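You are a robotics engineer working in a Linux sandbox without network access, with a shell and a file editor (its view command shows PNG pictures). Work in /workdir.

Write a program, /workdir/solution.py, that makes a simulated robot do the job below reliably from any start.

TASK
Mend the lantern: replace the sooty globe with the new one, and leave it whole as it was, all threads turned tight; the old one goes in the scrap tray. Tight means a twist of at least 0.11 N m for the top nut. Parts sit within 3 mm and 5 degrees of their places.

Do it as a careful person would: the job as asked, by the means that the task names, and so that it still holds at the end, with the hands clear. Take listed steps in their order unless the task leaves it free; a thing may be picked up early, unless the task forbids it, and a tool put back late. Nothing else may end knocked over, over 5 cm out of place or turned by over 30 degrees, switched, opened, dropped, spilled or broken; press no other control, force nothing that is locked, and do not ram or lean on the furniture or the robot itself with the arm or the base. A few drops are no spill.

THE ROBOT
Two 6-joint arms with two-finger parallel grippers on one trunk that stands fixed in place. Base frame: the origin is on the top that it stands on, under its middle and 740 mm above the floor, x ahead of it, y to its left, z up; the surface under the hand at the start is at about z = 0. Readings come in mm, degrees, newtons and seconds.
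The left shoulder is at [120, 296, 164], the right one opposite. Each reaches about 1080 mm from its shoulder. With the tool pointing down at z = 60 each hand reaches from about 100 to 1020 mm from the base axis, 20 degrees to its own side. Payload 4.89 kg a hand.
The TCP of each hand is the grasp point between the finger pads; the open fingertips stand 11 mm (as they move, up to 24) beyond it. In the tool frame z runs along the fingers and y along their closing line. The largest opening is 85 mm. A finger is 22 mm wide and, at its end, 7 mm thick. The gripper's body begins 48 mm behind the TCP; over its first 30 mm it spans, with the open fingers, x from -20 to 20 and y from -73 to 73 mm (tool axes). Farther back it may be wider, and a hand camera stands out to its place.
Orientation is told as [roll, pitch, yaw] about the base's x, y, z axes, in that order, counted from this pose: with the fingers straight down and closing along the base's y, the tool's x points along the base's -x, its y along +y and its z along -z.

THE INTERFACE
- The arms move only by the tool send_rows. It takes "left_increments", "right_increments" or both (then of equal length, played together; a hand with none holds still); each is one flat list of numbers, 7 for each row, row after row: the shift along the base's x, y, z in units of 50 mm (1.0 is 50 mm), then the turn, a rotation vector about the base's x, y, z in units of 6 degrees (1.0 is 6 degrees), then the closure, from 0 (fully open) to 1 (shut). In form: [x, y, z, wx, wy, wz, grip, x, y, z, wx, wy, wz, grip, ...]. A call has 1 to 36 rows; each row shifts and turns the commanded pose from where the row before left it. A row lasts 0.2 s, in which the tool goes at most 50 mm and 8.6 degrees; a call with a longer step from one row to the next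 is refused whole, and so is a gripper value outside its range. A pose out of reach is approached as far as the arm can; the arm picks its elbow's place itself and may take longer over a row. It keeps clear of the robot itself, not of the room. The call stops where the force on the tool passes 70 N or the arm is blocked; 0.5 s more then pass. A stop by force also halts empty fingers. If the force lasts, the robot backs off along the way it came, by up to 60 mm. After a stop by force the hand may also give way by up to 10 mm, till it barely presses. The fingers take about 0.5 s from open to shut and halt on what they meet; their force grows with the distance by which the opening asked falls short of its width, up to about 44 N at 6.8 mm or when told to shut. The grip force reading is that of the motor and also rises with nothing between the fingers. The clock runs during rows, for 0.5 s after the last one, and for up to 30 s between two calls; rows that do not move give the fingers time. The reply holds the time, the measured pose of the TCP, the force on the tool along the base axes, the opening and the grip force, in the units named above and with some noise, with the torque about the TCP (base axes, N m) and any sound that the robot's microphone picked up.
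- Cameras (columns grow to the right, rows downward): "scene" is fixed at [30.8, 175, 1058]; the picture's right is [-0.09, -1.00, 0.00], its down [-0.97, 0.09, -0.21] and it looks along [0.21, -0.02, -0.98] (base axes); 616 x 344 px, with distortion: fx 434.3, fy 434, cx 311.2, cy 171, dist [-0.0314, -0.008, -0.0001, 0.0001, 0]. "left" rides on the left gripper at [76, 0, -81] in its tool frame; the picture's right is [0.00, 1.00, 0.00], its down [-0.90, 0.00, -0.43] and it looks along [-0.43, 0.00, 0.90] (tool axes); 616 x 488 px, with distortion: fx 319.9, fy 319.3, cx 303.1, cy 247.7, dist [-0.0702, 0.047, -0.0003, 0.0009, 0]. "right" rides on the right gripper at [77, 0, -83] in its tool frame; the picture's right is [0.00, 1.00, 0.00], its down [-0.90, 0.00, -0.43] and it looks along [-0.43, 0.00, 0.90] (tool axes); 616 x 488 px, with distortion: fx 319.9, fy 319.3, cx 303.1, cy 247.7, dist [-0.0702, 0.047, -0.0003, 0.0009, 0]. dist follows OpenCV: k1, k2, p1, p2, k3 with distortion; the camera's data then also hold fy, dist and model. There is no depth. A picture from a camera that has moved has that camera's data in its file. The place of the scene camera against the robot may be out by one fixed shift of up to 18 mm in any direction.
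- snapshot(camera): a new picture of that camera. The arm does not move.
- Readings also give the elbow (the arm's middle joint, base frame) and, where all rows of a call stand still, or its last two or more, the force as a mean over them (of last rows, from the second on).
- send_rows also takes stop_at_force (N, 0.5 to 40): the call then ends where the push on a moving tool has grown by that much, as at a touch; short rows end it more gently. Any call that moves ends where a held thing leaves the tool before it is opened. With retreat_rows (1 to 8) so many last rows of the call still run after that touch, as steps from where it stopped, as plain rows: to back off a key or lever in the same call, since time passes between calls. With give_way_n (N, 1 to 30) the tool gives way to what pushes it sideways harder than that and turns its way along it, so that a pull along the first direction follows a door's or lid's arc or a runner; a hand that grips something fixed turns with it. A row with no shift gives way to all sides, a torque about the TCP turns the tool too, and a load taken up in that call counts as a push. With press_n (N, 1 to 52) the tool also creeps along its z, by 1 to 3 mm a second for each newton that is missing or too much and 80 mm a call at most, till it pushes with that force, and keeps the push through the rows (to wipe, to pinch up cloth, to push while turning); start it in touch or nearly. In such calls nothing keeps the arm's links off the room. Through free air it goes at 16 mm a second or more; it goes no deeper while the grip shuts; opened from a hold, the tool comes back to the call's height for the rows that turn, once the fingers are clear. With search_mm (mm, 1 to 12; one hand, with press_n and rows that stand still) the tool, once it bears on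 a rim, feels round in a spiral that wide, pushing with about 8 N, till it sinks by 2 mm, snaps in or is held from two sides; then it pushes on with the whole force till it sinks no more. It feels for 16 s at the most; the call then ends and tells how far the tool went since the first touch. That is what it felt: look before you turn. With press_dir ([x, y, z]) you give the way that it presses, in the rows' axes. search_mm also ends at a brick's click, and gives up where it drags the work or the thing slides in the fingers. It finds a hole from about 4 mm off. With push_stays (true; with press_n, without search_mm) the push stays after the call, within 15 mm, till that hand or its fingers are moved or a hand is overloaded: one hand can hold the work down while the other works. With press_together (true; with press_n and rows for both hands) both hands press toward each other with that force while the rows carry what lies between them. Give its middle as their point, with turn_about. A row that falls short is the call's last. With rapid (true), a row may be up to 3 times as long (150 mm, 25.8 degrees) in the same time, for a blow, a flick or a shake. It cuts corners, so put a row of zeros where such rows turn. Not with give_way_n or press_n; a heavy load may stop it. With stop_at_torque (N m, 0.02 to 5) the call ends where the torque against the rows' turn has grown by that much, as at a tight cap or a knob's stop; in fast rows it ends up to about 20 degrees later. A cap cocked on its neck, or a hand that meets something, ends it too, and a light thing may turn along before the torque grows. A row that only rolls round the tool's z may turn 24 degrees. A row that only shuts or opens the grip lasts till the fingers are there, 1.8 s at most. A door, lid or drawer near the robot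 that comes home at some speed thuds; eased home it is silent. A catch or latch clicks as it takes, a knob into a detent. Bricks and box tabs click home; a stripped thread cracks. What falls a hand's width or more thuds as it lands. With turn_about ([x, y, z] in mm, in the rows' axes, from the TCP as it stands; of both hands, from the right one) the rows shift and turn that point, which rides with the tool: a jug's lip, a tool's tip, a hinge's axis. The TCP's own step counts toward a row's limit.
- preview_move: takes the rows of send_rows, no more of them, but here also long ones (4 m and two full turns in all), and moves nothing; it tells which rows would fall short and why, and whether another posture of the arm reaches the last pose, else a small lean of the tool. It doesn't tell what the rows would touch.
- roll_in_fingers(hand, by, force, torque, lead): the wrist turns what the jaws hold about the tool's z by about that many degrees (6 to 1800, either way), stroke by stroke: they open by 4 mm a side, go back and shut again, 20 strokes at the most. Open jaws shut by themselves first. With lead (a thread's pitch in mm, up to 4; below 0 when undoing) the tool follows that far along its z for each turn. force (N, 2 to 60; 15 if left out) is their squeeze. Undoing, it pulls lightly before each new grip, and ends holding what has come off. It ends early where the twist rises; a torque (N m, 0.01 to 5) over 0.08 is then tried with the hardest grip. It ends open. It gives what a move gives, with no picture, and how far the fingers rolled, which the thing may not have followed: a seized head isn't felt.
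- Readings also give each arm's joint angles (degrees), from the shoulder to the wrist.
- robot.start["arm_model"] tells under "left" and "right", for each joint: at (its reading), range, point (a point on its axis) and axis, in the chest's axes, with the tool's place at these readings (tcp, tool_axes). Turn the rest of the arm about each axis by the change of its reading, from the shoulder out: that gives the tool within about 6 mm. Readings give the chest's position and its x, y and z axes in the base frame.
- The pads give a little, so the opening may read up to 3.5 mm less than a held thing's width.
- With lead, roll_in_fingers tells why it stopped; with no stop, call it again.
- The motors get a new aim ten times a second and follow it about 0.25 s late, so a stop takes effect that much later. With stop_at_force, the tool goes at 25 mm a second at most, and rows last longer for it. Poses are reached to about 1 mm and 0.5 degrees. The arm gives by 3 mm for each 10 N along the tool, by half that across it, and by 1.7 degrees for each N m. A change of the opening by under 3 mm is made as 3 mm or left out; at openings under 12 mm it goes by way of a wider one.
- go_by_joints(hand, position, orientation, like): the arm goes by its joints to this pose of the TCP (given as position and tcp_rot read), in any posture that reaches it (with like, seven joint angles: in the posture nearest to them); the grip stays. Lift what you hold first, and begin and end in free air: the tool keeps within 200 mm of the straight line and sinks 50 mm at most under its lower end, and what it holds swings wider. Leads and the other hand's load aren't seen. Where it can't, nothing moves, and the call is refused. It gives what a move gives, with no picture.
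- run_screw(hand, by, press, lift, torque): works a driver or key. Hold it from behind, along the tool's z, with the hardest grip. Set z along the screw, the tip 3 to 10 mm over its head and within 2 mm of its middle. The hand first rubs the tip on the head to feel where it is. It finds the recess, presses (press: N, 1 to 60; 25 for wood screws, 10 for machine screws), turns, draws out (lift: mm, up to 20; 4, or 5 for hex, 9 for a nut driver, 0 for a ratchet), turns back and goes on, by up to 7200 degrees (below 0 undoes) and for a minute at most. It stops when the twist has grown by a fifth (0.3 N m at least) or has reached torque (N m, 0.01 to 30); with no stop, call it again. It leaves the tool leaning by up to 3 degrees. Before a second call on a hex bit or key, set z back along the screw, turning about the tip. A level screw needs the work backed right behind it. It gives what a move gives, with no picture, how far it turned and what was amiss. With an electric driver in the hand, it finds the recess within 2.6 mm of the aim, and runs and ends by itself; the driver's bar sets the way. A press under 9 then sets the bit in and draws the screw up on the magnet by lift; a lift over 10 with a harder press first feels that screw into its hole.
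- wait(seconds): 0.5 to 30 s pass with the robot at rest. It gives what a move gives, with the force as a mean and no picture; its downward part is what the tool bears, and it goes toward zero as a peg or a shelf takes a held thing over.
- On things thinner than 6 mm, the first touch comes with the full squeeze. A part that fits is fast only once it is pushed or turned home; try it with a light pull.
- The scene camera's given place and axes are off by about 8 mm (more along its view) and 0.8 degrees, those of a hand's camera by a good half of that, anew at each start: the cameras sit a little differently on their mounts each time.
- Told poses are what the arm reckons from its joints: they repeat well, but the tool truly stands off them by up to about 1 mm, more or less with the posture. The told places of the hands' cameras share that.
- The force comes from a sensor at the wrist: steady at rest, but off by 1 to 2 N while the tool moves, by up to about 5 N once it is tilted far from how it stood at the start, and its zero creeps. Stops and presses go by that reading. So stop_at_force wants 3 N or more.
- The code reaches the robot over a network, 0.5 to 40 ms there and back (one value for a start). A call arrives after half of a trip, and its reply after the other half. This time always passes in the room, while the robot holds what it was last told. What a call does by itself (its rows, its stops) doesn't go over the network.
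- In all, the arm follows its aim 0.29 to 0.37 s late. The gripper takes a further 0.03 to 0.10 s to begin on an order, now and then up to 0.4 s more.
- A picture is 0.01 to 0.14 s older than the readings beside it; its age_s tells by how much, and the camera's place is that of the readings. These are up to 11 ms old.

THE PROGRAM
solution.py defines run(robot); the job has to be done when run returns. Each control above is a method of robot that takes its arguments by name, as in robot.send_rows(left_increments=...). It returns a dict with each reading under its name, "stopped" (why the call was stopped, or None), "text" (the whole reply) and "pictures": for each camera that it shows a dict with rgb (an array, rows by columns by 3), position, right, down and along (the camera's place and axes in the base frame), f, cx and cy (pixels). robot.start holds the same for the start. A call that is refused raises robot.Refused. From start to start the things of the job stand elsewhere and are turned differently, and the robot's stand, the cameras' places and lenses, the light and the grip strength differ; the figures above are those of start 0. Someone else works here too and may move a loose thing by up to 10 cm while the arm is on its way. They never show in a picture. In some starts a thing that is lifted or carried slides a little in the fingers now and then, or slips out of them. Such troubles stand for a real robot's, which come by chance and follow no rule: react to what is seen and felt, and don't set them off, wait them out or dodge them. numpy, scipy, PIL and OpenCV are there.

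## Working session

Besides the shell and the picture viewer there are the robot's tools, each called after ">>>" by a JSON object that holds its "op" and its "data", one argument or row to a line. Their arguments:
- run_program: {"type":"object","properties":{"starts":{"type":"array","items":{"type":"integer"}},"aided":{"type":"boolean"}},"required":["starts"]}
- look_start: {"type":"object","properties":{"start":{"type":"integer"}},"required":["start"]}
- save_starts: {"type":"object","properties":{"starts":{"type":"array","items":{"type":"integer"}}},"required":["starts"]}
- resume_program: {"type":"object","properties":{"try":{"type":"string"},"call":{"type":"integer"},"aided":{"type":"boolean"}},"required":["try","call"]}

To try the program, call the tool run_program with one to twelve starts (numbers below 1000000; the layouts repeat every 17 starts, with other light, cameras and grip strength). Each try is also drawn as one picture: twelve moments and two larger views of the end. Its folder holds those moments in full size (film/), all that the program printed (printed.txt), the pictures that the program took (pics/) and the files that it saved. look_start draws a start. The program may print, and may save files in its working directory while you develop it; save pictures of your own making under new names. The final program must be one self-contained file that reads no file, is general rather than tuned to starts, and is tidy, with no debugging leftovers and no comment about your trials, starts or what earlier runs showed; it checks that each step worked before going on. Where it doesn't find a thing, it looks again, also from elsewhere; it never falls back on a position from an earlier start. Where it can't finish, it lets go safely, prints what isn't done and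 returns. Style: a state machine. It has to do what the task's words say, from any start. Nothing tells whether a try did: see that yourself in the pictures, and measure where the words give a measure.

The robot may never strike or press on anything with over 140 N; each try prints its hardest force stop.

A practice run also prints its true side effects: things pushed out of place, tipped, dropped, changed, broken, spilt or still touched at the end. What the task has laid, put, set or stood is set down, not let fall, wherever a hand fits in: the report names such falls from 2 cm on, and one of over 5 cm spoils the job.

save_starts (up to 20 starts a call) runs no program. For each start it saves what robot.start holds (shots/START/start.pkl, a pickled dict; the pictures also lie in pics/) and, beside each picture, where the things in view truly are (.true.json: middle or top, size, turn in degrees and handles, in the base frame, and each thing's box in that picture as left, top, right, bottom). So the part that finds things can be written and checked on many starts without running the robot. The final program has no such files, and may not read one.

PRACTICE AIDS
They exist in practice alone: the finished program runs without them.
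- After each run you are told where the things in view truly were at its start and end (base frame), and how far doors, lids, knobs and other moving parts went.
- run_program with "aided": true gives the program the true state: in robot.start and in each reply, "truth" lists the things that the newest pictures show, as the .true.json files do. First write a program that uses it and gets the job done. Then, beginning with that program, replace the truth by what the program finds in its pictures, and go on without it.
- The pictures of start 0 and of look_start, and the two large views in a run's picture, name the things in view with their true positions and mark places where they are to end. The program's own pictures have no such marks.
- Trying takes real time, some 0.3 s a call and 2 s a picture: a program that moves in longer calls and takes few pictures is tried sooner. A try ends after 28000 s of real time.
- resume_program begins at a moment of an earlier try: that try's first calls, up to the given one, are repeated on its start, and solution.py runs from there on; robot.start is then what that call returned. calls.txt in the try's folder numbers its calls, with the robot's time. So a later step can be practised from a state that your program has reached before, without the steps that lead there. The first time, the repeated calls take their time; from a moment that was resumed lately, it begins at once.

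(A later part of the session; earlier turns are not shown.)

```bash
cd /workdir && cat src/30_vision.py src/40_search.py
```

```text
# ---------------------------------------------------------------------------------------------
# Pictures

def fingertip(gap):
    """How far the fingertips stand beyond the TCP at this opening."""
    return float(np.interp(gap, [0, 25, 41, 58, 70, 85], [24.4, 24.3, 22.7, 19.6, 16.4, 11.0]))


class View:
    """A picture with its camera's place, which `mount` (shift and turn in its own axes) corrects."""

    def __init__(self, picture, mount, tool):
        self.picture, self.mount, self.tool = picture, mount, tool
        axes = np.array([picture["right"], picture["down"], picture["along"]], float).T
        self.axes = Rotation.from_matrix(axes).as_matrix()
        self.rgb = cv2.GaussianBlur(np.asarray(picture["rgb"], np.float32), (0, 0), 0.6)
        self.clear = self._beside_fingers()
        self.rgb *= self._white_balance()

    def camera(self, mount=None):
        mount = self.mount if mount is None else mount
        return self.picture["position"] + self.axes @ mount[:3], self.axes @ turn(mount[3:])

    def project(self, points, mount=None):
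        eye, axes = self.camera(mount)
        local = (points - eye) @ axes
        depth = np.maximum(local[..., 2], 1e-3)
        x, y = np.clip(local[..., 0] / depth, -2, 2), np.clip(local[..., 1] / depth, -2, 2)
        p = self.picture
        k1, k2, p1, p2, k3 = p.get("dist", (0, 0, 0, 0, 0))
        r2 = x * x + y * y
        gain = 1 + r2 * (k1 + r2 * (k2 + r2 * k3))
        column = p["f"] * (x * gain + 2 * p1 * x * y + p2 * (r2 + 2 * x * x)) + p["cx"]
        row = p.get("fy", p["f"]) * (y * gain + p1 * (r2 + 2 * y * y) + 2 * p2 * x * y) + p["cy"]
        return np.stack([column, row], axis=-1)

    def sample(self, image, pixels):
        pixels = pixels.astype(np.float32)
        return cv2.remap(image, pixels[..., 0], pixels[..., 1], cv2.INTER_LINEAR)

    def without(self, bodies):
        """The same view, blind where these bodies stand."""
        view = copy.copy(self)
        view.clear = self.clear.copy()
        circle = np.array([heading(angle) for angle in range(0, 360, 15)])
        for body in bodies:
            for shape, z in body.stack:
                local = np.vstack([(radius + 2.5) * circle + (z + height) * UP for radius, height in shape.profile])
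                pixels = self.project(body.foot + local @ body.axes.T).round().astype(np.int32)
                cv2.fillConvexPoly(view.clear, cv2.convexHull(pixels), 0)
        return view

    def _beside_fingers(self):
        """1 where the picture shows the room, 0 on the hand's own fingers and at its border."""
        clear = np.zeros(self.rgb.shape[:2], np.uint8)
        clear[3:-3, 3:-3] = 1
        position, axes, gap = self.tool
        tip, inner = fingertip(gap) + 1, gap / 2 - 0.5
        boxes = [((-12, 12), (inner, inner + 9), (tip - 40, tip)),
                 ((-12, 12), (inner + 2, inner + 20), (tip - 55, tip - 17)),
                 ((-21, 21), (inner + 2, inner + 42), (-60, tip - 42)),
                 ((-40, 21), (0, 76), (-60, -46))]
        for xs, ys, zs in boxes:
            for side in (-1, 1):
                corners = np.array([(x, side * y, z) for x in xs for y in ys for z in zs])
                pixels = self.project(position + corners @ axes.T).round().astype(np.int32)
                cv2.fillConvexPoly(clear, cv2.convexHull(pixels), 0)
        return clear.astype(np.float32)

    def _white_balance(self):
        """Gains that give the wooden top the same colour under any light."""
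        pixels = self.rgb[self.clear > 0][::7]
        red, green, blue = pixels.T
        wood = pixels[(red > 1.18 * green) & (red > 1.25 * blue) & (blue > 0.5 * green) & (red > 40)]
        if len(wood) < 500:
            return np.ones(3, np.float32)
        return (WOOD_COLOUR / np.median(wood, axis=0)).astype(np.float32)


WOOD_COLOUR = np.array([140.0, 96.0, 78.0])


def blueness(rgb):
    return (rgb[..., 2] - rgb[..., 0]) / (rgb[..., 2] + rgb[..., 0] + 12)


def goldness(rgb):
    return (rgb[..., 1] - rgb[..., 2]) / (rgb[..., 1] + rgb[..., 2] + 16)


def woodness(rgb):
    red, green, blue = rgb[..., 0], rgb[..., 1], rgb[..., 2]
    return (red > 1.17 * green) & (red > 1.28 * blue) & (goldness(rgb) < 0.25) & (red > 35)


# ---------------------------------------------------------------------------------------------
# Fitting outlines

@dataclass
class Body:
    """Shapes stacked on one axis, each at its height over the body's foot."""
    stack: list
    foot: np.ndarray
    axes: np.ndarray = field(default_factory=lambda: np.eye(3))
    support: float = 0.0

    def moved(self, change):
        """The body shifted by change[:3] and leaned by change[3:5] about its foot."""
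        return Body(self.stack, self.foot + change[:3], self.axes @ turn([change[3], change[4], 0.0]))

    def tilt(self):
        return float(np.degrees(np.arccos(np.clip(self.axes[2, 2], -1, 1))))

    def middle(self):
        return self.foot + self.stack[0][0].height / 2 * self.axes[:, 2]

    def slices(self):
        """Upright columns (x, y, radius, top, bottom) that cover it slice by slice."""
        radii, heights = np.vstack([shape.discs + [0, z] for shape, z in self.stack]).T
        x, y, z = (self.foot + heights[:, None] * self.axes[:, 2]).T
        rise = radii * length(self.axes[:2, 2])
        return np.column_stack([x, y, radii, z + rise, z - rise])

    def top(self):
        return float(self.slices()[:, 3].max())

    def bottom(self):
        return float(self.slices()[:, 4].min())

    def spot(self):
        """The place under its middle, level with its lowest point."""
        return at_height(self.middle(), self.bottom())

    def blocks(self, eye, points, stack, beyond=False):
        """Which sight lines meet these of its shapes before their point (or also beyond it)."""
        start, way = (eye - self.foot) @ self.axes, (points - eye) @ self.axes
        climb = np.where(np.abs(way[:, 2:]) < 1e-6, 1e-6, way[:, 2:])
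        nearest = -way[:, :2] @ start[:2, None] / (1e-9 + (way[:, :2] ** 2).sum(axis=1, keepdims=True))
        blocked = np.zeros(len(points), bool)
        for shape, z in stack:
            radii, heights = (shape.discs + [0, z]).T
            share = np.hstack([(heights - start[2]) / climb, nearest])
            limit = np.hstack([np.tile(radii, (len(points), 1)),
                               np.interp(start[2] + nearest * climb, heights, radii, 0, 0)])
            inside = np.hypot(start[0] + share * way[:, :1], start[1] + share * way[:, 1:2]) < limit
            blocked |= (inside & (share > 0) & (beyond | (share < 0.995))).any(axis=1)
        return blocked


SILHOUETTES = ("blue", "gold", "glass", "grey")   # kinds of edge that have the room behind them


def outline(body, view):
    """The body's edges that the view should show: (kind, points in its axes, pixels, normals, scale)."""
    eye, frame = view.camera()[0], body.axes
    local_eye = (eye - body.foot) @ frame
    edges = []
    for shape, z in body.stack:
        curves = []
        for radius, height, kind in shape.rings:
            angles = np.linspace(0, 2 * np.pi, int(20 + 1.4 * radius), endpoint=False)
            out = np.stack([np.cos(angles), np.sin(angles), 0 * angles], axis=1)
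            curves.append((kind, radius * out + (z + height) * UP, out, np.cross(UP, out)))
        for radius, low, high, kind in shape.walls:
            distance = np.hypot(*local_eye[:2])
            if distance > radius + 15:
                bearing = np.degrees(np.arctan2(local_eye[1], local_eye[0]))
                spread = np.degrees(np.arccos(radius / distance))
                out = np.repeat([heading(bearing - spread), heading(bearing + spread)], 8, axis=0)
                heights = z + np.tile(np.linspace(low, high, 8), 2)
                curves.append((kind, radius * out + heights[:, None] * UP, out, np.tile(UP, (16, 1))))
        for kind, local, out, along in curves:
            points, out, along = body.foot + local @ frame.T, out @ frame.T, along @ frame.T
            sight = unit(points - eye)
            across = unit(np.cross(along, sight))
            across *= np.sign((across * out).sum(axis=1, keepdims=True))
            pixels = view.project(points)
            tangents = unit(view.project(points + along) - pixels)
            normals = np.stack([tangents[:, 1], -tangents[:, 0]], axis=1)
            scale = ((view.project(points + out) - pixels) * normals).sum(axis=1)
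            normals *= np.sign(scale)[:, None]
            beside = points + 0.35 * across
            others = [part for part in body.stack if part[0] is not shape]
            hidden = body.blocks(eye, beside, others, beyond=kind == "blue")
            if kind == "unblue":
                hidden |= body.blocks(eye, beside, [(COLLAR, z)], beyond=True)
            else:
                hidden |= body.blocks(eye, beside, [(shape, z)], beyond=kind in SILHOUETTES)
            hidden |= view.sample(view.clear, pixels[None])[0] < 1
            if not hidden.all():
                keep = ~hidden
                edges.append((kind, local[keep], pixels[keep], normals[keep], np.abs(scale[keep])))
    return edges


def find_edges(view, kind, pixels, normals, scale, span):
    """The offset along each normal, within span pixels, of an edge of this kind; NaN for none."""
    offsets = np.arange(-span - 1, span + 1.01, 0.5)
    tangents = np.stack([-normals[:, 1], normals[:, 0]], axis=1)

    def colours(shift):
        line = pixels[:, None] + (offsets + np.reshape(shift, (-1, 1)))[..., None] * normals[:, None]
        return sum(view.sample(view.rgb, line + side * tangents[:, None]) for side in (-1, 0, 1)) / 3

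    if kind == "rim":
        half = np.maximum(RIM_WIDTH * scale / 2, 1.0)
        rise = (colours(-half + 0.7) - colours(-half - 0.7))[..., 1:].mean(axis=-1)
        fall = (colours(half - 0.7) - colours(half + 0.7))[..., 1:].mean(axis=-1)
        strength = np.sqrt(np.maximum(rise, 0) * np.maximum(fall, 0))
    else:
        drop, inner, outer = colours(-0.7) - colours(0.7), colours(-2.0), colours(2.0)
        if kind == "blue":
            strength = (drop[..., 2] - drop[..., 0]) * ((blueness(inner) > 0.1) & (blueness(outer) < 0.1))
        elif kind == "unblue":
            strength = (drop[..., 0] - drop[..., 2]) * ((blueness(inner) < 0.2) & (blueness(outer) > 0.25))
        elif kind == "gold":
            contrast = (goldness(inner) > 0.2) & (goldness(outer) < np.minimum(0.22, goldness(inner) - 0.1))
            strength = np.linalg.norm(drop, axis=-1) * contrast
        elif kind == "gleam":
            strength = (drop[..., 1] - 0.6 * drop[..., 2]) * (goldness(inner) > 0.2)
        elif kind == "glass":
            strength = drop[..., 2] * (blueness(inner) > blueness(outer) + 0.03)
        elif kind == "grey":
            strength = np.linalg.norm(drop, axis=-1) * (np.abs(blueness(inner)) < 0.2)
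        elif kind == "hole":
            strength = np.linalg.norm(drop, axis=-1) * (inner.max(axis=-1) < 0.5 * outer.max(axis=-1))
        else:
            strength = np.linalg.norm(drop, axis=-1) * ((blueness(inner) > 0.1) & (blueness(outer) > 0.1))
    weight = np.exp(-0.5 * (offsets / (1.2 * span)) ** 2)
    best = 1 + (strength * weight)[:, 1:-1].argmax(axis=1)
    before, peak, after = (strength[np.arange(len(best)), best + i] for i in (-1, 0, 1))
    fine = np.clip(0.5 * (before - after) / np.minimum(before - 2 * peak + after, -1e-6), -1, 1)
    return np.where(peak > 3.0, offsets[best] + 0.5 * fine, np.nan)


ON_TABLE = np.array([30.0, 30.0, 0.0, 0.0, 0.0])
MOUNT_DOUBT = np.array([4.0, 4.0, 10.0, 0.5, 0.5, 0.5])


def fit(body, views, doubt=ON_TABLE, spans=(9, 5, 3, 2), calibrate=False):
    """The body moved to where its outline lies on the views' edges, with the share that does.

    doubt tells how far its foot (x, y, z) and lean may be off.  With calibrate, the mount that
    the views share is corrected as well.
    """
    doubt = np.concatenate([doubt, MOUNT_DOUBT if calibrate else np.zeros(6)])
    free = np.flatnonzero(doubt)
    change = np.zeros(11)
    change[5:] = views[0].mount if calibrate else 0
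    misses, expected = np.zeros(0), 0
    for span in spans:
        matches, expected = [], 0
        for view in views:
            for kind, local, pixels, normals, scale in outline(body.moved(change), view):
                offsets = find_edges(view, kind, pixels, normals, scale, span)
                ok = np.isfinite(offsets)
                expected += len(ok)
                matches.append((view, local[ok], pixels[ok] + offsets[ok, None] * normals[ok], normals[ok]))
        if sum(len(match[1]) for match in matches) < 8:
            return replace(body, support=0.0)

        def residuals(x):
            frame = body.axes @ turn([x[3], x[4], 0.0])
            mount = x[5:] if calibrate else None
            return np.concatenate([
                ((view.project(body.foot + x[:3] + local @ frame.T, mount) - found) * normals).sum(axis=1)
                for view, local, found, normals in matches])

        misses = residuals(change)
        slopes = np.stack([(residuals(change + 0.01 * np.eye(11)[i]) - misses) / 0.01 for i in free], axis=1)
        step = np.zeros(len(free))
        for width in (span, span / 2, span / 3, span / 4, span / 4):
            weights = 1 / (1 + ((misses + slopes @ step) / width) ** 2)
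            normal = slopes.T @ (slopes * weights[:, None]) + np.diag(doubt[free] ** -2.0)
            step = -np.linalg.solve(normal, slopes.T @ (misses * weights) + change[free] / doubt[free] ** 2)
        change[free] += step
        misses = misses + slopes @ step
        if calibrate:
            views[0].mount[:] = change[5:]
    found = body.moved(change)
    found.support = float((np.abs(misses) < 1.0).sum() / max(expected, 20))
    return found


# ---------------------------------------------------------------------------------------------
# Searching

WORK_AREA = (np.array([-100.0, -520.0]), np.array([700.0, 760.0]))


def area_round(place, reach):
    return place[:2] - reach, place[:2] + reach


class Chart:
    """A level grid over an area, on which views are laid out as seen from above."""

    def __init__(self, area, cell):
        self.cell = cell
        x, y = (np.arange(low, high, cell) for low, high in zip(*area))
        self.places = np.stack([*np.meshgrid(x, y, indexing="ij"), np.zeros((len(x), len(y)))], axis=-1)

    def mark(self, view, name, z):
        """How strongly each cell at height z shows the mark (0 to 1), and whether it is in view."""
        pixels = view.project(self.places + z * UP)
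        rgb, seen = view.sample(view.rgb, pixels), view.sample(view.clear, pixels)
        if name == "ridge":
            light = rgb[..., 1:].mean(axis=-1)
            shown = np.clip((light - cv2.medianBlur(light.clip(0, 255).astype(np.uint8), 7)) / 15, 0, 1)
        else:
            shown = {"blue": lambda: blueness(rgb) > 0.2, "gold": lambda: goldness(rgb) > 0.25,
                     "wood": lambda: woodness(rgb),
                     "grey": lambda: (np.abs(blueness(rgb) - 0.02) < 0.15) & (rgb[..., 1] > 30)}[name]()
        return shown * seen, seen

    def offsets(self, reach):
        steps = self.cell * np.arange(-int(reach / self.cell), int(reach / self.cell) + 1)
        return np.meshgrid(steps, steps, indexing="ij")

    @staticmethod
    def share(marked, patch, least_seen=0.5):
        """For each cell, the marked share of the patch round it; 0 where too little is in view."""
        patch = patch.astype(np.float32) / patch.sum()
        shown, seen = (cv2.filter2D(m.astype(np.float32), -1, patch, borderType=cv2.BORDER_CONSTANT)
                       for m in marked)
        return np.clip(shown / np.maximum(seen, least_seen), 0, 1)

    def peaks(self, score, count, least, spacing=25):
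        """The best cells as (place, score), each some way from the others."""
        score, found = score.copy(), []
        while len(found) < count and score.max() > least:
            place = self.places[np.unravel_index(score.argmax(), score.shape)]
            found.append((place, float(score.max())))
            score[self.distances(place) < spacing] = 0
        return found

    def distances(self, place):
        return np.linalg.norm(self.places[..., :2] - place[:2], axis=-1)


def candidates(view, stack, area, z=0.0):
    """The likeliest (place, score) in the area for these stacked shapes, standing at height z."""
    chart, found = Chart(area, 2.0), []
    for shape, level in stack:
        score = 1.0
        for name, height, inner, outer, weight in shape.signs:
            radius = np.hypot(*chart.offsets(outer))
            ring = (radius >= inner) & (radius <= outer)
            share = chart.share(chart.mark(view, name, z + level + height), ring, 0.7)
            score = score * (0.15 + 0.85 * share) ** weight
        found += [(at_height(place, z), value) for place, value in chart.peaks(score, 3, 0.35)]
    return found


def find_tray(view, area):
    """The grey oblong on the wood: its middle, how well the view shows it, and how it is turned."""
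    chart = Chart(area, 4.0)
    grey, wood = chart.mark(view, "grey", TRAY_SIZE[2] - 5), chart.mark(view, "wood", TRAY_SIZE[2] - 5)
    x, y = chart.offsets(130)
    best = (None, 0.0, 0)
    for angle in range(0, 180, 6):
        c, s, _ = heading(angle)
        beyond = np.maximum(np.abs(c * x + s * y) - TRAY_SIZE[0] / 2, np.abs(c * y - s * x) - TRAY_SIZE[1] / 2)
        score = chart.share(grey, (beyond < 0) & (beyond > -25), 0.6)
        score *= chart.share(wood, (beyond > 4) & (beyond < 24), 0.6)
        if score.max() > best[1]:
            best = (*chart.peaks(score, 1, 0.0)[0], angle)
    return best


def gather(sightings):
    """The places on which (place, weight) sightings agree, with their summed weights, heaviest first."""
    found = []
    while sightings:
        groups = [[s for s in sightings if apart(s[0], centre[0]) < 25] for centre in sightings]
        places, weights = zip(*max(groups, key=lambda group: sum(weight for _, weight in group)))
        found.append((np.average(places, axis=0, weights=weights), sum(weights)))
        sightings = [s for s in sightings if not any(s[0] is place for place in places)]
    return found


def bare_wood(views, chart):
    """The cells in which some view shows the bare top."""
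    bare = np.zeros(chart.places.shape[:2], bool)
    for view in views:
        bare |= cv2.erode(chart.mark(view, "wood", 0)[0], np.ones((2, 2), np.uint8)) > 0.9
    return bare
```

```bash
cd /workdir && cat src/50_arm.py src/60_bench.py
```

```text
# ---------------------------------------------------------------------------------------------
# The arms

ROW_SHIFT, ROW_TURN, MOST_ROWS = 50.0, 6.0, 36
OPEN = 85.0
SQUEEZE, FIRM = 5.5, 9.0   # by how much the opening asked falls short of a part's width
TOUCH = 3.5
CRUISE = 320.0             # height of the TCP at which the empty hand passes over everything
PALM = [(0, 0, -72, 24), (0, 0, -115, 40), (0, 0, -160, 42), (0, 0, -200, 45), (0, 0, -242, 55),
        (80, 0, -90, 32), (50, 0, -125, 25)]   # balls (x, y, z, radius) round the hand and its camera


@dataclass
class Pose:
    """A pose of the TCP: its yaw runs on past half a turn, and its lean is a level rotation vector."""
    position: np.ndarray
    yaw: float
    lean: np.ndarray = field(default_factory=lambda: np.zeros(3))

    @classmethod
    def of(cls, position, axes, near):
        """The pose with these tool axes whose yaw is nearest to the given one."""
        lean = swing(-UP, axes[:, 2])
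        yaw = turn_vector(turn(-lean) @ axes @ TOOL_DOWN)[2]
        return cls(position, near + (yaw - near + 180) % 360 - 180, lean)

    def axes(self):
        return turn(self.lean) @ turn(self.yaw * UP) @ TOOL_DOWN

    def at(self, z):
        return Pose(at_height(self.position, z), self.yaw, self.lean)

    def moved(self, shift=0.0, yaw=0.0):
        return Pose(self.position + shift, self.yaw + yaw, self.lean)

    def backed(self, distance):
        return self.moved(-distance * self.axes()[:, 2])

    def toward(self, other, share):
        return Pose(*(a + share * (b - a) for a, b in
                      ((self.position, other.position), (self.yaw, other.yaw), (self.lean, other.lean))))

    def angle_to(self, other):
        return abs(other.yaw - self.yaw) + length(other.lean - self.lean)

    def distance_to(self, other):
        return length(other.position - self.position)

    def near(self, other, miss):
        return self.distance_to(other) <= miss and self.angle_to(other) <= miss


@dataclass(eq=False)
class Hold:
    """A way to grip a turned part."""
    radius: float          # where on the part the pads touch
    height: float
    way: float             # the angle from its axis to the side that the hand comes from
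    back: float            # how far the TCP stays behind the pads' touch
    width: float           # the opening with the part in it
    pinch: bool = False    # the fingers close in a plane through its axis instead of across it

    def opening(self):
        return OPEN if self.way == 0 else min(self.width + 32, OPEN)

    def frames(self, body):
        """Each position and axes of the tool that hold the body in this way."""
        axis = body.axes[:, 2]
        upward, outward, _ = heading(self.way)
        for spin in range(0, 360, 15):
            out, across = body.axes @ heading(spin), body.axes @ heading(spin + 90)
            z = -upward * axis - outward * out
            closing = np.cross(z, across) if self.pinch else across
            for y in (closing, -closing)[:2 if self.way % 180 else 1]:
                yield (body.foot + self.radius * out + self.height * axis - self.back * z,
                       np.column_stack([np.cross(y, z), y, z]))


class Arm:
    """One arm: `aim` is the pose last asked of it, `pose` the one it reports."""

    def __init__(self, robot, side, headroom):
        self.robot, self.side, self.headroom = robot, side, headroom
        self.base = at_height(robot.start["arm_model"][side]["point"][0], 0)
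        self.outward = np.sign(self.base[1])
        self.home = Pose(np.array([370.0, 440.0 * self.outward, 400.0]), 0.0)
        self.mount, self.calibrated = np.zeros(6), False
        self.asked_gap = OPEN
        self.hold = None
        self.load = None   # what it carries, as a Body in tool axes
        self.aim = self.home
        self._read(robot.start)
        self.aim = self.pose

    def _read(self, reply):
        def reading(name):
            return np.array(reply[f"{self.side}_{name}"], float)

        rotation = Rotation.from_euler("xyz", reading("tcp_rot"), degrees=True).as_matrix()
        self.pose = Pose.of(reading("position"), rotation @ TOOL_DOWN, self.aim.yaw)
        self.force, self.twist = reading("force"), float(reading("ft_torque")[2])
        self.gap, self.squeeze = float(reading("finger_gap")), float(reading("finger_force"))

    def look(self):
        picture = self.robot.snapshot(camera=self.side)["pictures"][self.side]
        return View(picture, self.mount, (self.pose.position, self.pose.axes(), self.gap))

    # What it holds

    def has_hold(self):
        return self.squeeze > 5 and abs(self.gap - self.hold.width) < 4

    def carried(self, pose=None):
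        """The load as a body in the base frame."""
        pose = pose or self.pose
        axes = pose.axes()
        return Body(self.load.stack, pose.position + axes @ self.load.foot, axes @ self.load.axes)

    def carry(self, body):
        axes = self.pose.axes()
        self.load = Body(body.stack, (body.foot - self.pose.position) @ axes, axes.T @ body.axes)

    def pose_for(self, spot, yaw, most_lean=90.0):
        """The pose that stands the load on the spot, as nearly upright as that much lean allows."""
        level = Pose(spot, yaw)
        axis = self.carried(level).axes[:, 2]
        lean = swing(axis if axis[2] > -0.9 else level.axes()[:, 0], UP)
        pose = Pose(spot, yaw, unit(lean) * min(length(lean), most_lean))
        body = self.carried(pose)
        return pose.moved(spot - (body.foot if body.tilt() < 1 else body.spot()))

    # Its own shape

    def bearing(self, place):
        """The way that the arm points when its wrist hangs over this place."""
        x, y, _ = place - self.base
        sidestep = np.arcsin(min(134 / np.hypot(x, y), 1.0))
        return float(np.degrees(np.arctan2(y, x) + self.outward * sidestep))

    def roll(self, pose):
        """About how far the last joint is turned in this pose."""
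        return pose.yaw - self.bearing(pose.position)

    def balls(self, pose, gap=OPEN):
        """Balls (x, y, z, radius) that cover the hand, the wrist and the end of the forearm."""
        tip, axes = fingertip(gap), pose.axes()
        finger = [(11, gap / 2 + 3, tip, 0), (-11, gap / 2 + 3, tip, 0), (0, gap / 2 + 2, tip - 10, 8),
                  (0, gap / 2 + 10, tip - 38, 18), (0, gap / 7 + 40, -60, 23)]
        hand = np.array([(x, side * y, z, radius) for x, y, z, radius in finger for side in (-1, 1)] + PALM)
        hand[:, :3] = pose.position + hand[:, :3] @ axes.T
        centre = pose.position - 242 * axes[:, 2]
        ahead, beside = heading(self.bearing(centre)), heading(self.bearing(centre) + 90)
        joint = centre - 100 * unit(np.cross(axes[:, 2], beside))
        wrist = [(*joint + across * self.outward * beside + back * (0.5 * UP - 0.87 * ahead), radius)
                 for across, back, radius in ((0, 0, 55), (70, 0, 55), (140, 0, 60), (130, 90, 50), (130, 180, 50))]
        return np.vstack([hand, wrist])

    # Moving

    def _rows(self, path):
        rows = []
        for a, b in zip([self.aim] + path, path):
            rows += [*(b.position - a.position) / ROW_SHIFT, *turn_vector(b.axes() @ a.axes().T) / ROW_TURN,
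                     np.clip(1 - self.asked_gap / OPEN, 0, 1)]
        return {f"{self.side}_increments": [float(number) for number in rows]}

    def _divide(self, poses, step, angle):
        path = []
        for a, b in zip([self.aim] + poses, poses):
            count = int(max(a.distance_to(b) / step, a.angle_to(b) / angle)) + 1
            path += [a.toward(b, (i + 1) / count) for i in range(count)]
        return path

    def _route(self, pose):
        """Round the arm's base to the pose: high over everything, but with a load no higher than need be."""
        start, end = self.aim.at(0), pose.at(0)
        ways = np.array([start.position, end.position])[:, :2] - self.base[:2]
        reaches, angles = np.hypot(*ways.T), np.degrees(np.arctan2(ways[:, 1], ways[:, 0]))
        span = start.distance_to(end) + 1.5 * start.angle_to(end)
        shares = np.linspace(0, 1, int(span / 24 if self.load else abs(angles[1] - angles[0]) / 20) + 2)
        places = [self.base + np.interp(s, (0, 1), reaches) * heading(np.interp(s, (0, 1), angles)) for s in shares]
        track = [replace(start.toward(end, share), position=place) for share, place in zip(shares, places)]
        if self.load:
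            needs = np.array([self.headroom(self.balls(p, self.gap), self.carried(p)) for p in track])
            needs = np.minimum(needs, CRUISE + self.load.foot[2])
            needs[[0, -1]] = np.maximum(needs[[0, -1]], [self.aim.position[2], pose.position[2]])
            heights = (needs - 3 * span * np.abs(shares[:, None] - shares)).max(axis=1)
        else:
            heights = np.interp(shares, (0, 1), np.maximum([self.aim.position[2], pose.position[2]], CRUISE))
        return [p.at(z) for p, z in zip(track, heights)] + [pose]

    def can_reach(self, *poses):
        """Whether the arm gets to the first pose by its route, and from there to the others."""
        route = self._route(poses[0])
        path = self._divide(route[:-2:len(route) // 12 + 1] + route[-2:] + list(poses[1:]), 500, 45)
        try:
            return "short" not in self.robot.preview_move(**self._rows(path))["text"]
        except self.robot.Refused:
            return False

    def move(self, *poses, step=40.0, angle=8.0, **guards):
        """Go through the poses by step mm or angle degrees a row; tell whether it was stopped."""
        path = self._divide(list(poses), step, angle)
        path.append(path[-1])
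        stopped = False
        while path and not stopped:
            part, path = path[:MOST_ROWS], path[MOST_ROWS:]
            reply = self.robot.send_rows(**self._rows(part), **guards)
            stopped = bool(reply["stopped"])
            self.aim = part[-1]
            self._read(reply)
        if stopped or "press_n" in guards:
            self.aim = Pose(at_height(self.aim.position, self.pose.position[2]), self.pose.yaw, self.aim.lean)
        if not self.aim.near(self.pose, 2.0):
            self.aim = self.pose
        if self.load and not self.has_hold():
            raise Trouble(f"the part has slipped out of the {self.side} hand")
        return stopped

    def go(self, *poses, **pace):
        """Move through free air, and make sure of arriving."""
        for way in (poses, poses[-1:]):
            if self.move(*way, **pace):
                raise Trouble(f"the {self.side} hand was stopped on its way")
            if self.pose.near(poses[-1], 2.0):
                return
            if not self.pose.near(poses[-1], 15.0):
                break
        raise Trouble(f"the {self.side} hand falls short")

    def settle(self, pose):
        """Make a short move, and take up what is left of the miss."""
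        self.move(pose)
        for _ in range(2):
            if self.pose.distance_to(pose) > 0.7:
                self.aim = Pose(self.pose.position, self.aim.yaw, self.aim.lean)
                self.move(pose)

    def rise(self):
        """Take the empty hand straight up."""
        if self.aim.position[2] < CRUISE - 2:
            self.go(self.aim.at(CRUISE), Pose(at_height(self.aim.position, CRUISE), self.aim.yaw))

    def travel(self, pose):
        if not self.aim.near(pose, 0.5):
            if not self.load:
                self.rise()
            self.go(*self._route(pose), step=30.0 if self.load else 45.0)

    def feel(self, pose, step, force=TOUCH):
        """Go slowly to the pose; tell whether something was met first."""
        return self.move(pose, step=step, stop_at_force=force)

    def grip(self, gap):
        if gap != self.asked_gap:
            self.asked_gap = gap
            self.move(self.aim)

    def let_go(self):
        self.load = None
        self.grip(self.hold.opening() if self.hold else OPEN)


# ---------------------------------------------------------------------------------------------
# What stands where

class Where(Enum):
    TABLE = auto()     # loose, anywhere
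    LANTERN = auto()   # in its place on the lantern
    ROD = auto()       # round the lantern's rod, but not put there properly
    TRAY = auto()
    HAND = auto()
    LOST = auto()


@dataclass(eq=False)
class Thing:
    name: str
    shape: Shape
    where: Where
    seat: float = 0.0       # height of its foot on the lantern
    holds: list = ()        # the first is the usual one, from its top
    fallen: Shape = None
    rests: tuple = ()       # the tilts at which it can come to rest after a fall
    place: np.ndarray = None
    axes: np.ndarray = None   # None while it stands upright

    def grip(self):
        """The height of the TCP over its foot in the usual hold."""
        return self.holds[0].height + self.holds[0].back

    def shape_at(self, axes):
        return self.shape if axes is None or axes[2, 2] > 0.7 else self.fallen


NUT_HOLDS = [Hold(0, 11, 0, 16, 25), *(Hold(0, 14, way, 14, 25) for way in (90, 65, 115)),
             Hold(0, 8, 180, 18, 25), *(Hold(0, 12, way, 19, 25) for way in (25, 155, 45, 135)),
             Hold(0, 10, 90, 16, 20, pinch=True)]
HOOD_HOLDS = [Hold(0, 24, 0, 15.5, 41), Hold(0, 29, 25, 14, 41), Hold(44, 4.8, 126, 17, 2, pinch=True)]
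GLOBE_HOLDS = [Hold(0, 52, 0, 16, 57), *(Hold(0, 40, way, 2, 57) for way in (90, 65, 115)),
               *(Hold(0, 50, way, 8, 57) for way in (25, 45)), Hold(25, 35, 90, 8, 70, pinch=True)]

SURE, LIKELY = 0.6, 0.35   # shares of an outline that lie on edges of the picture
ROD_TOP = TANK.height
TALLEST = 270.0
MAST = np.array(           # upright columns (x, y, radius, top) that cover the camera mast
    [(0, 0, 50, 45), (-15, 0, 28, 900), (57, 17, 10, 132), (57, -17, 10, 132)]
    + [(x, 0, 27, 132) for x in range(-85, 41, 25)], float)


class Bench:
    """The robot's knowledge of the table."""

    def __init__(self):
        self.tank = Thing("lantern", TANK, Where.TABLE)
        self.old = Thing("sooty globe", SOOTY_GLOBE, Where.LANTERN, 84, GLOBE_HOLDS, FALLEN_SOOTY_GLOBE, (90,))
        self.new = Thing("new globe", GLOBE, Where.TABLE, 84, GLOBE_HOLDS, FALLEN_GLOBE, (90,))
        self.hood = Thing("hood", HOOD, Where.LANTERN, 145, HOOD_HOLDS, FALLEN_HOOD, (135, 180))
        self.nut = Thing("top nut", NUT, Where.LANTERN, 184, NUT_HOLDS, FALLEN_NUT, (90, 180))
        self.parts = [self.old, self.new, self.hood, self.nut]
        self.tray, self.tray_turn = None, 0
        self.chart = Chart(WORK_AREA, 5.0)
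        self.bare = None
        self.strangers = np.zeros((0, 4))

    def that_are(self, *wheres):
        return [thing for thing in [self.tank] + self.parts if thing.where in wheres]

    def standing(self):
        return [thing for thing in self.that_are(Where.TABLE, Where.ROD, Where.TRAY) if thing.place is not None]

    def stack(self, thing):
        riders = self.that_are(Where.LANTERN) if thing is self.tank else []
        return [(thing.shape_at(thing.axes), 0)] + [(part.shape, part.seat) for part in riders]

    def body(self, thing):
        if thing.where is Where.LANTERN:
            return Body([(thing.shape, 0)], self.tank.place + thing.seat * UP)
        return Body(self.stack(thing), thing.place, np.eye(3) if thing.axes is None else thing.axes)

    def bearer(self, part):
        """The thing whose place tells where the part is."""
        return self.tank if part.where is Where.LANTERN else part

    def together(self, thing):
        """The thing and what it is threaded on."""
        return [thing, self.tank] if thing.where in (Where.LANTERN, Where.ROD) else [thing]

    def alone(self, thing, view):
        """The view, blind to the other things."""
        return view.without([self.body(other) for other in self.standing() if other not in self.together(thing)])

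    def in_tray(self, place, margin):
        offset = (place - self.tray) @ turn(self.tray_turn * UP)
        return bool((np.abs(offset[:2]) < TRAY_SIZE[:2] / 2 - margin).all())

    # The order of work

    def undone(self):
        """The parts that are not yet in their places, in the order in which they go there."""
        return [part for part in self.parts if part.where is not (Where.TRAY if part is self.old else Where.LANTERN)]

    def next_part(self):
        """The part that is due, or else the topmost one in its way."""
        due, threaded = self.undone()[0], self.that_are(Where.LANTERN, Where.ROD)
        if due is self.old and due not in threaded:
            return due
        return ([due] + [part for part in self.parts[self.parts.index(due):] if part in threaded])[-1]

    def goal(self, part):
        """Where the TCP has to take the part; None for a part that is only to be put aside."""
        if part is self.old:
            return at_height(self.tray, TRAY_FLOOR + part.grip())
        return at_height(self.tank.place, part.seat + part.grip()) if self.undone()[0] is part else None

    # Finding things

    def follow(self, thing, view, least):
        """Find the thing near its last place; tell how far it is from there, or None."""
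        view, known = self.alone(thing, view), self.body(thing)
        body = fit(known, [view])
        if body.support < SURE and thing.axes is None and thing.where is not Where.ROD:
            found = candidates(view, body.stack, area_round(thing.place, 200), thing.place[2])
            bodies = [body] + [fit(replace(known, foot=place), [view]) for place, _ in found]
            body = max(bodies, key=lambda b: b.support)
        if body.support < least:
            return None
        thing.place = body.foot
        return apart(body.foot, known.foot)

    def sight(self, thing, view):
        shift = self.follow(thing, view, LIKELY)
        if shift is None:
            if thing is not self.tank:
                thing.where = Where.LOST
            raise Trouble(f"the {thing.name} is not as it was")
        return shift

    def glance(self, view, but):
        """Keep up with any other loose part that has been moved."""
        for part in self.parts:
            if part.where is Where.TABLE and part is not but:
                self.follow(part, view, 0.75)

    def sight_tray(self, view):
        place, score, angle = find_tray(view, area_round(self.tray, 260))
        note("tray", place, score, angle)
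        if score < 0.6:
            raise Trouble("the tray is not where it was")
        shift, self.tray, self.tray_turn = apart(place, self.tray), place, angle
        return shift

    def search(self, thing, views):
        """Find the thing standing anywhere on the table; tell whether that worked."""
        doubt, stack, sightings = np.array([30.0, 30.0, 6.0, 0.0, 0.0]), self.stack(thing), []
        for view in views:
            view = self.alone(thing, view)
            bodies = [fit(Body(stack, place), [view], doubt, (9, 6, 4, 3, 2, 2))
                      for place, _ in candidates(view, stack, WORK_AREA)]
            best = max(bodies, key=lambda body: body.support, default=None)
            if best and best.support > LIKELY:
                sightings.append((at_height(best.foot, 0), best.support))
        for place, weight in gather(sightings)[:1]:
            if weight > SURE:
                thing.place = place
                return True
        return False

    def search_tray(self, views):
        sightings = [found for found in (find_tray(view, WORK_AREA) for view in views) if found[1] > 0.8]
        for place, weight in gather([found[:2] for found in sightings])[:1]:
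            if weight > 0.85:
                self.tray, self.tray_turn = place, min(sightings, key=lambda found: apart(found[0], place))[2]
                return True
        return False

    def glimpses(self, part, views, area):
        """Places on the table that show the colours of a lost part, the likeliest first."""
        sightings = [found for view in views for shape in (part.shape, part.fallen)
                     for found in candidates(self.alone(part, view), [(shape, 0)], area)]
        return [place for place, _ in gather(sightings)
                if self.bare[self.chart.distances(place) < 110].any() and length(place) > 40]

    def guesses(self, part, place):
        """The ways in which a part may have come to rest at this place."""
        on_rod = part.where is Where.ROD
        for tilt in (0, *((20,) if on_rod else part.rests)):
            for azimuth in range(0, 360, 60 if on_rod else 30) if tilt % 180 else [0]:
                axes = turn(azimuth * UP) @ turn([0, tilt, 0])
                body = Body([(part.shape_at(axes), 0)], np.zeros(3), axes)
                for level in (part.seat, part.seat + 8, min(part.seat + 30, ROD_TOP)) if on_rod else [0]:
                    yield replace(body, foot=at_height(place, level) - body.spot())

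    def map_table(self, views):
        """Note where the top is bare; whatever else stands ahead of the robot counts as tall."""
        self.bare = bare_wood(views, self.chart)
        strange = ~self.bare & (self.chart.places[..., 0] > 170) & (self.chart.distances(self.tray) > 115)
        for thing in self.standing():
            strange &= self.chart.distances(thing.place) > thing.shape.radius + 30
        strange = cv2.morphologyEx(strange.astype(np.uint8), cv2.MORPH_OPEN, np.ones((5, 5), np.uint8))
        rim = self.chart.places[cv2.morphologyEx(strange, cv2.MORPH_GRADIENT, np.ones((2, 2), np.uint8)) > 0][::2]
        self.strangers = np.column_stack([rim[:, :2], np.full((len(rim), 2), (5.0, TALLEST))])

    # Room to work in

    def columns(self, but=()):
        """Upright columns (x, y, radius, top) that cover all but these things."""
        columns = [MAST, self.strangers] + [self.body(t).slices()[:, :4] for t in self.standing() if t not in but]
        if self.tray is not None:
            rim = np.array([(a, b, 0) for a in np.linspace(-1, 1, 13) for b in (-1, 1)])
            rim = self.tray + np.vstack([rim, rim[:, [1, 0, 2]]]) * TRAY_SIZE / 2 @ turn(-self.tray_turn * UP)
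            columns.append(np.column_stack([rim[:, :2], np.full((len(rim), 2), (7.0, TRAY_SIZE[2]))]))
        return np.vstack(columns)

    def clearance(self, balls, but=()):
        columns = self.columns(but)
        level = np.linalg.norm(balls[:, None, :2] - columns[:, :2], axis=-1) - columns[:, 2]
        above = balls[:, 2:3] - columns[:, 3]
        gaps = np.where(above > 0, np.hypot(np.maximum(level, 0), above), level)
        return float((gaps - balls[:, 3:]).min())

    def headroom(self, balls, load):
        """How far a hand and its load have to be raised to pass well clear of the table and all on it."""
        columns, slices = self.columns(), load.slices()
        places = np.vstack([balls[:, :2], slices[:, :2]])
        radii = np.append(balls[:, 3], slices[:, 2])
        bottoms = np.append(balls[:, 2] - balls[:, 3], slices[:, 4])
        level = np.linalg.norm(places[:, None] - columns[:, :2], axis=-1) - columns[:, 2] - radii[:, None]
        return float((np.where(level < 25, columns[:, 3], 15).max(axis=1) + 12 - bottoms).max())

    def free_spots(self, part, arms):
        """Bare places with room round them in the reach of these arms, the best first."""
        chart = self.chart
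        room = cv2.distanceTransform(np.pad(self.bare, 1).astype(np.uint8), cv2.DIST_L2, 5)[1:-1, 1:-1] * chart.cell
        for x, y, radius, top in self.columns():
            if top != TALLEST:
                room = np.minimum(room, chart.distances((x, y)) - radius - 0.1 * min(top, 300))
        score = np.minimum(room, 110) - 0.1 * chart.distances(self.tank.place) + 200
        score[room < part.shape.radius + 25] = 0
        for arm in arms:
            score[np.abs(chart.distances(arm.base) - 470) > 170] = 0
        return [place for place, _ in chart.peaks(score, 12, 0.0, 60)]
```

```bash
cd /workdir && sed -n 1,340p src/70_job.py
```

```text
# ---------------------------------------------------------------------------------------------
# The job

class State(Enum):
    SURVEY = auto()
    SEEK = auto()
    PLAN = auto()
    UNSCREW = auto()
    TAKE = auto()
    PARK = auto()
    SCRAP = auto()
    SEAT = auto()
    THREAD = auto()
    RUN_DOWN = auto()
    TIGHTEN = auto()
    INSPECT = auto()
    RECOVER = auto()
    GIVE_UP = auto()
    DONE = auto()


SURVEYS = [  # rounds of looks: (arm, x, y, backward lean of the tool)
    [(1, 330, -300, 30), (0, 330, 140, 30), (0, 400, 380, 20), (1, 400, -60, 20)],
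    [(1, 330, -200, 0), (0, 300, 220, 0), (0, 330, 470, 30), (1, 330, 20, 30)]]
HOVER = 245.0     # height of the TCP at which the open hand clears the lantern
PITCH = 1.0
TURNS = 6.0       # about so many take the nut from the hood to the rod's end
TIGHT = 0.2
MOST_TROUBLES, MOST_STEPS = 14, 200
NUDGES = [reach * heading(angle + 30 * reach) for reach in (1.3, 2.6) for angle in range(0, 360, 60)]


class Job:
    """The state machine.  Each state's method does one step, checks it and names the next state."""

    def __init__(self, robot):
        self.robot = robot
        self.bench = Bench()
        self.arms = [Arm(robot, side, self.bench.headroom) for side in ("left", "right")]
        self.arm, self.part = self.arms[0], None
        self.turns_up = 0.0   # how far the nut is undone
        self.tight = False
        self.unsure = False   # something has gone wrong since the last survey
        self.troubles = 0

    def run(self):
        state = State.SURVEY
        for _ in range(MOST_STEPS):
            try:
                state = getattr(self, state.name.lower())()
            except (Trouble, self.robot.Refused) as trouble:
                print(f"{state.name.lower()}: {trouble}")
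                self.troubles += 1
                state = State.RECOVER if self.troubles <= MOST_TROUBLES else State.GIVE_UP
            if state is State.DONE:
                return
        self.give_up()

    # States

    def survey(self):
        """Look over the whole table and find everything that stands on it."""
        bench, views, first = self.bench, [], self.bench.bare is None
        for looks in SURVEYS:
            views += self.look_round(looks)
            missing = [thing for thing in bench.that_are(Where.TABLE)
                       if thing.axes is not None or not bench.search(thing, views)]
            if bench.search_tray(views) and bench.tank not in missing and not (first and missing):
                for part in missing:
                    part.where = Where.LOST
                if not bench.that_are(Where.LOST):
                    bench.map_table(views)
                self.unsure = False
                return State.PLAN
        raise Trouble("not found: " + (", ".join(thing.name for thing in missing) or "scrap tray"))

    def seek(self):
        """Find a part that has gone astray, on the rod or on the table, and how it has come to rest."""
        bench = self.bench
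        part = self.part = bench.that_are(Where.LOST)[0]
        last = part.place
        if apart(last, bench.tank.place) < 80 and self.find_at(part, bench.tank.place, Where.ROD):
            return State.PLAN
        if apart(last, bench.tank.place) >= 80 and self.find_at(part, last, Where.TABLE):
            return State.PLAN
        views, tried = [], []
        for looks in SURVEYS:
            views += self.look_round(looks)
            for place in bench.glimpses(part, views, WORK_AREA)[:3]:
                if all(apart(place, other) > 40 for other in tried):
                    tried.append(place)
                    if self.find_at(part, place, Where.TABLE):
                        return State.PLAN
        if self.find_at(part, bench.tank.place, Where.ROD):
            return State.PLAN
        part.place = last
        raise Trouble(f"the {part.name} is nowhere to be seen")

    def plan(self):
        """Choose what to do next."""
        bench, arm = self.bench, self.arm
        if arm.load:
            goal = bench.goal(self.part)
            if self.unsure or goal is None or arm.hold is not self.part.holds[0] or not self.stance(arm, goal):
                return State.PARK
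            return {bench.old: State.SCRAP, bench.nut: State.THREAD}.get(self.part, State.SEAT)
        if self.unsure:
            return State.SURVEY
        if bench.that_are(Where.LOST):
            return State.SEEK
        if not bench.undone():
            return State.INSPECT if self.tight else State.RUN_DOWN
        self.part = bench.next_part()
        return State.UNSCREW if self.part is bench.nut and self.part.where is Where.LANTERN else State.TAKE

    def unscrew(self):
        """Break the nut loose and turn it, stroke by stroke, until it lifts off."""
        arm, low, high = self.reach_for_nut(undoing=True)
        self.clasp(FIRM)
        self.tight, free = False, arm.twist
        arm.move(arm.aim, press_n=12)
        arm.move(arm.aim.moved(yaw=60), angle=4, press_n=12)
        if abs(arm.twist - free) > 0.12:
            raise Trouble("the nut does not come loose")
        self.turns_up += 60 / 360
        self.clasp(SQUEEZE)
        while self.turns_up < TURNS + 4:
            stopped = self.stroke(high, 12, 0.1)
            if (stopped or self.turns_up > TURNS - 0.5) and not self.holds_fast():
                self.turns_up = TURNS
                self.lift()
                return State.PLAN
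            self.regrip(low)
        self.turns_up = TURNS
        raise Trouble("the nut does not come off")

    def take(self):
        """Pick the part up from wherever it is."""
        bench, part = self.bench, self.part
        grasp = self.choose_grasp(part)
        if grasp is None and part is bench.old and bench.in_tray(bench.body(part).middle(), 20):
            part.where = Where.TRAY
            return State.PLAN
        if grasp is None:
            raise Trouble(f"no hand can get at the {part.name}")
        self.close_in(grasp)
        self.clasp(SQUEEZE if self.arm.hold.width > 6 else FIRM)
        self.lift()
        return State.PLAN

    def park(self):
        """Stand the part on a bare spot, leaning the hand over if the part is held askew."""
        arm, bench, goal = self.arm, self.bench, self.bench.goal(self.part)
        relay = goal is not None and arm.hold is self.part.holds[0] and not self.stance(arm, goal)
        spots = bench.free_spots(self.part, self.arms if relay else [arm])
        for lean in (80, 75, 70, 60, 30, 0):
            for spot in spots:
                poses = [arm.pose_for(spot, arm.bearing(spot) + roll, lean) for roll in range(-150, 151, 30)]
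                poses = [pose for pose in poses if self.over_ground(arm, pose, 0) > 1]
                if not poses:
                    break
                pose = self.choose(arm, poses, least=15, prefer=arm.roll(arm.aim))
                if pose:
                    self.set_down(spot, pose.yaw, Where.TABLE, lean)
                    return State.PLAN
        raise Trouble(f"there is no room for the {self.part.name}")

    def scrap(self):
        """Stand the sooty globe in the middle of the tray."""
        arm, bench = self.arm, self.bench
        for _ in range(4):
            yaw = self.work_yaw(arm, bench.goal(self.part))
            arm.travel(arm.pose_for(at_height(bench.tray, TRAY_SIZE[2] + 15), yaw))
            if bench.sight_tray(self.look_past_load()) < 15:
                self.set_down(at_height(bench.tray, TRAY_FLOOR), yaw, Where.TRAY)
                return State.PLAN
        raise Trouble("the tray does not stay put")

    def seat(self):
        """Lower the new globe or the hood over the rod and onto its seat."""
        arm, part = self.arm, self.part
        self.line_up(self.work_yaw(arm, self.bench.goal(part), [self.bench.tank]))
        self.slide_down()
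        self.release(Where.LANTERN)
        arm.go(arm.aim.at(HOVER))
        self.check_seated(part)
        return State.PLAN

    def thread(self):
        """Start the nut on the rod."""
        arm, nut = self.arm, self.part
        low, high = self.sweep(arm, self.bench.goal(nut), [self.bench.tank])
        self.line_up(high)
        if not arm.feel(arm.aim.moved((nut.seat - arm.carried().foot[2]) * UP), 1.0):
            raise Trouble("the nut does not meet the rod")
        self.turns_up = TURNS
        self.stroke(low, 12, 0.08)
        if not self.holds_fast():
            raise Trouble("the nut has not caught the thread")
        self.release(Where.LANTERN)
        arm.go(arm.aim.at(HOVER))
        return State.RUN_DOWN

    def run_down(self):
        """Turn the nut, stroke by stroke, until it meets the hood."""
        arm, low, high = self.reach_for_nut(undoing=False)
        self.clasp(SQUEEZE)
        jams = 0
        while self.turns_up > -4 and jams < 2:
            near_end = self.turns_up - (high - low) / 360 < 0.7
            stopped = self.stroke(low, 6 if near_end else 12, 0.08)
            if stopped and self.turns_up < 1.5:
                self.turns_up = 0.0
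                arm.let_go()
                arm.go(arm.aim.at(HOVER))
                return State.TIGHTEN
            jams = jams + 1 if stopped else 0
            self.regrip(high)
        print("run_down: the nut does not run as it should")
        self.troubles += 1
        self.turns_up = TURNS - 1
        arm.let_go()
        arm.go(arm.aim.at(HOVER))
        return State.UNSCREW

    def tighten(self):
        """Turn the nut on in small steps, bearing down on the lantern, till the twist is enough."""
        arm, low, _ = self.reach_for_nut(undoing=False)
        free = arm.twist
        self.clasp(FIRM)
        arm.move(arm.aim, press_n=12)
        while arm.aim.yaw > low and not self.tight:
            step = 3 if arm.twist - free > 0.06 else 8
            arm.move(arm.aim.moved(yaw=-step), angle=2, press_n=12)
            self.tight = arm.twist - free > TIGHT
        arm.let_go()
        arm.go(arm.aim.at(HOVER))
        if not self.tight:
            raise Trouble("the nut is not tight yet")
        return State.INSPECT

    def inspect(self):
        """See that the lantern is whole and the sooty globe in the tray, and take the hands away."""
        bench = self.bench
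        arm = self.arm_over(bench.tank.place, HOVER)
        self.overlook(bench.tank.place)
        arm.go(Pose(at_height(bench.tank.place, HOVER), arm.aim.yaw))
        for part in (bench.hood, bench.nut):
            self.check_seated(part)
        self.arm_over(bench.tray, CRUISE)
        view = self.overlook(bench.tray)
        bench.sight_tray(view)
        bench.sight(bench.old, view)
        if not bench.in_tray(bench.body(bench.old).middle(), 20):
            bench.old.where = Where.LOST
            raise Trouble("the sooty globe is not in the tray")
        for arm in self.arms:
            arm.travel(arm.home)
        print("The lantern is mended.")
        return State.DONE

    def recover(self):
        """Get the hand clear after a step that went wrong; it keeps what it still holds."""
        arm = self.arm
        self.unsure = True
        if arm.load and arm.has_hold():
            self.draw_clear()
            return State.PLAN
        if arm.load:
            self.lose(arm.carried().spot())
        arm.let_go()
        if length(arm.aim.lean) > 35:
            arm.go(arm.aim.backed(55))
        arm.rise()
        arm.grip(OPEN)
        return State.PLAN

    def give_up(self):
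        """Stand down whatever is held, take the hands away and say what is left to do."""
        steps = [self.recover] + ([self.park] if self.arm.load else [])
        for step in steps + [self.arm.let_go] + [lambda arm=arm: arm.travel(arm.home) for arm in self.arms]:
            try:
                step()
            except (Trouble, self.robot.Refused) as trouble:
                print(f"give_up: {trouble}")
        undone = [f"the {part.name} is not in its place" for part in self.bench.undone()]
        undone += [] if self.tight else ["the top nut is not known to be tight"]
        print("Not done: " + "; ".join(undone or ["the last check"]) + ".")
        return State.DONE

    # Planning

    def use(self, arm):
        """Clear the way for this arm."""
        for other in self.arms:
            if other is not arm:
                other.travel(other.home)
        self.arm = arm
        return arm

    def choose(self, arm, poses, but=(), least=-np.inf, prefer=0.0, gap=OPEN, costs=0.0):
        """Of the poses that the arm reaches, the one with most room round the hand; None if there is none."""
        rooms = np.array([min(self.bench.clearance(arm.balls(pose, gap), but), 40.0) for pose in poses])
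        costs = costs - rooms + [0.01 * abs(arm.roll(pose) - prefer) for pose in poses]
        tried = []
        for index in np.argsort(costs):
            if rooms[index] >= least and all(poses[index].angle_to(other) > 40 for other in tried):
                if arm.can_reach(poses[index]):
                    note("choose", poses[index].yaw, poses[index].lean, "room", rooms[index])
                    return poses[index]
                tried.append(poses[index])
        return None

    def stance(self, arm, place, but=()):
        """The best pose with the tool straight down and the TCP at this place; None if it is out of reach."""
        poses = [Pose(place, arm.bearing(place) + roll) for roll in range(-150, 151, 15)]
        return self.choose(arm, poses, but, prefer=arm.roll(arm.aim) if arm.load else 0.0)

    def work_yaw(self, arm, place, but=()):
        pose = self.stance(arm, place, but)
        if pose is None:
            raise Trouble(f"the {arm.side} hand cannot get there")
        return pose.yaw

    def arm_over(self, place, z):
        """Put to use an arm that gets to this height over the place."""
        for arm in self.arms:
            if self.stance(self.use(arm), at_height(place, z)):
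                return arm
        raise Trouble("no hand can get there")

    def sweep(self, arm, place, but):
        """The widest range of yaws through which the hand can roll at this place."""
        poses = {roll: Pose(place, arm.bearing(place) + roll) for roll in range(-150, 151, 30)}
        clear = {roll: self.bench.clearance(arm.balls(pose), but) > 5 for roll, pose in poses.items()}
        for width in (300, 240, 180, 120):
            for low in sorted(range(-150, 151 - width, 30), key=lambda low: abs(low + width / 2)):
                ends = poses[low], poses[low + width]
                if all(clear[roll] for roll in range(low, low + width + 1, 30)) and arm.can_reach(*ends):
                    return ends[0].yaw, ends[1].yaw
```

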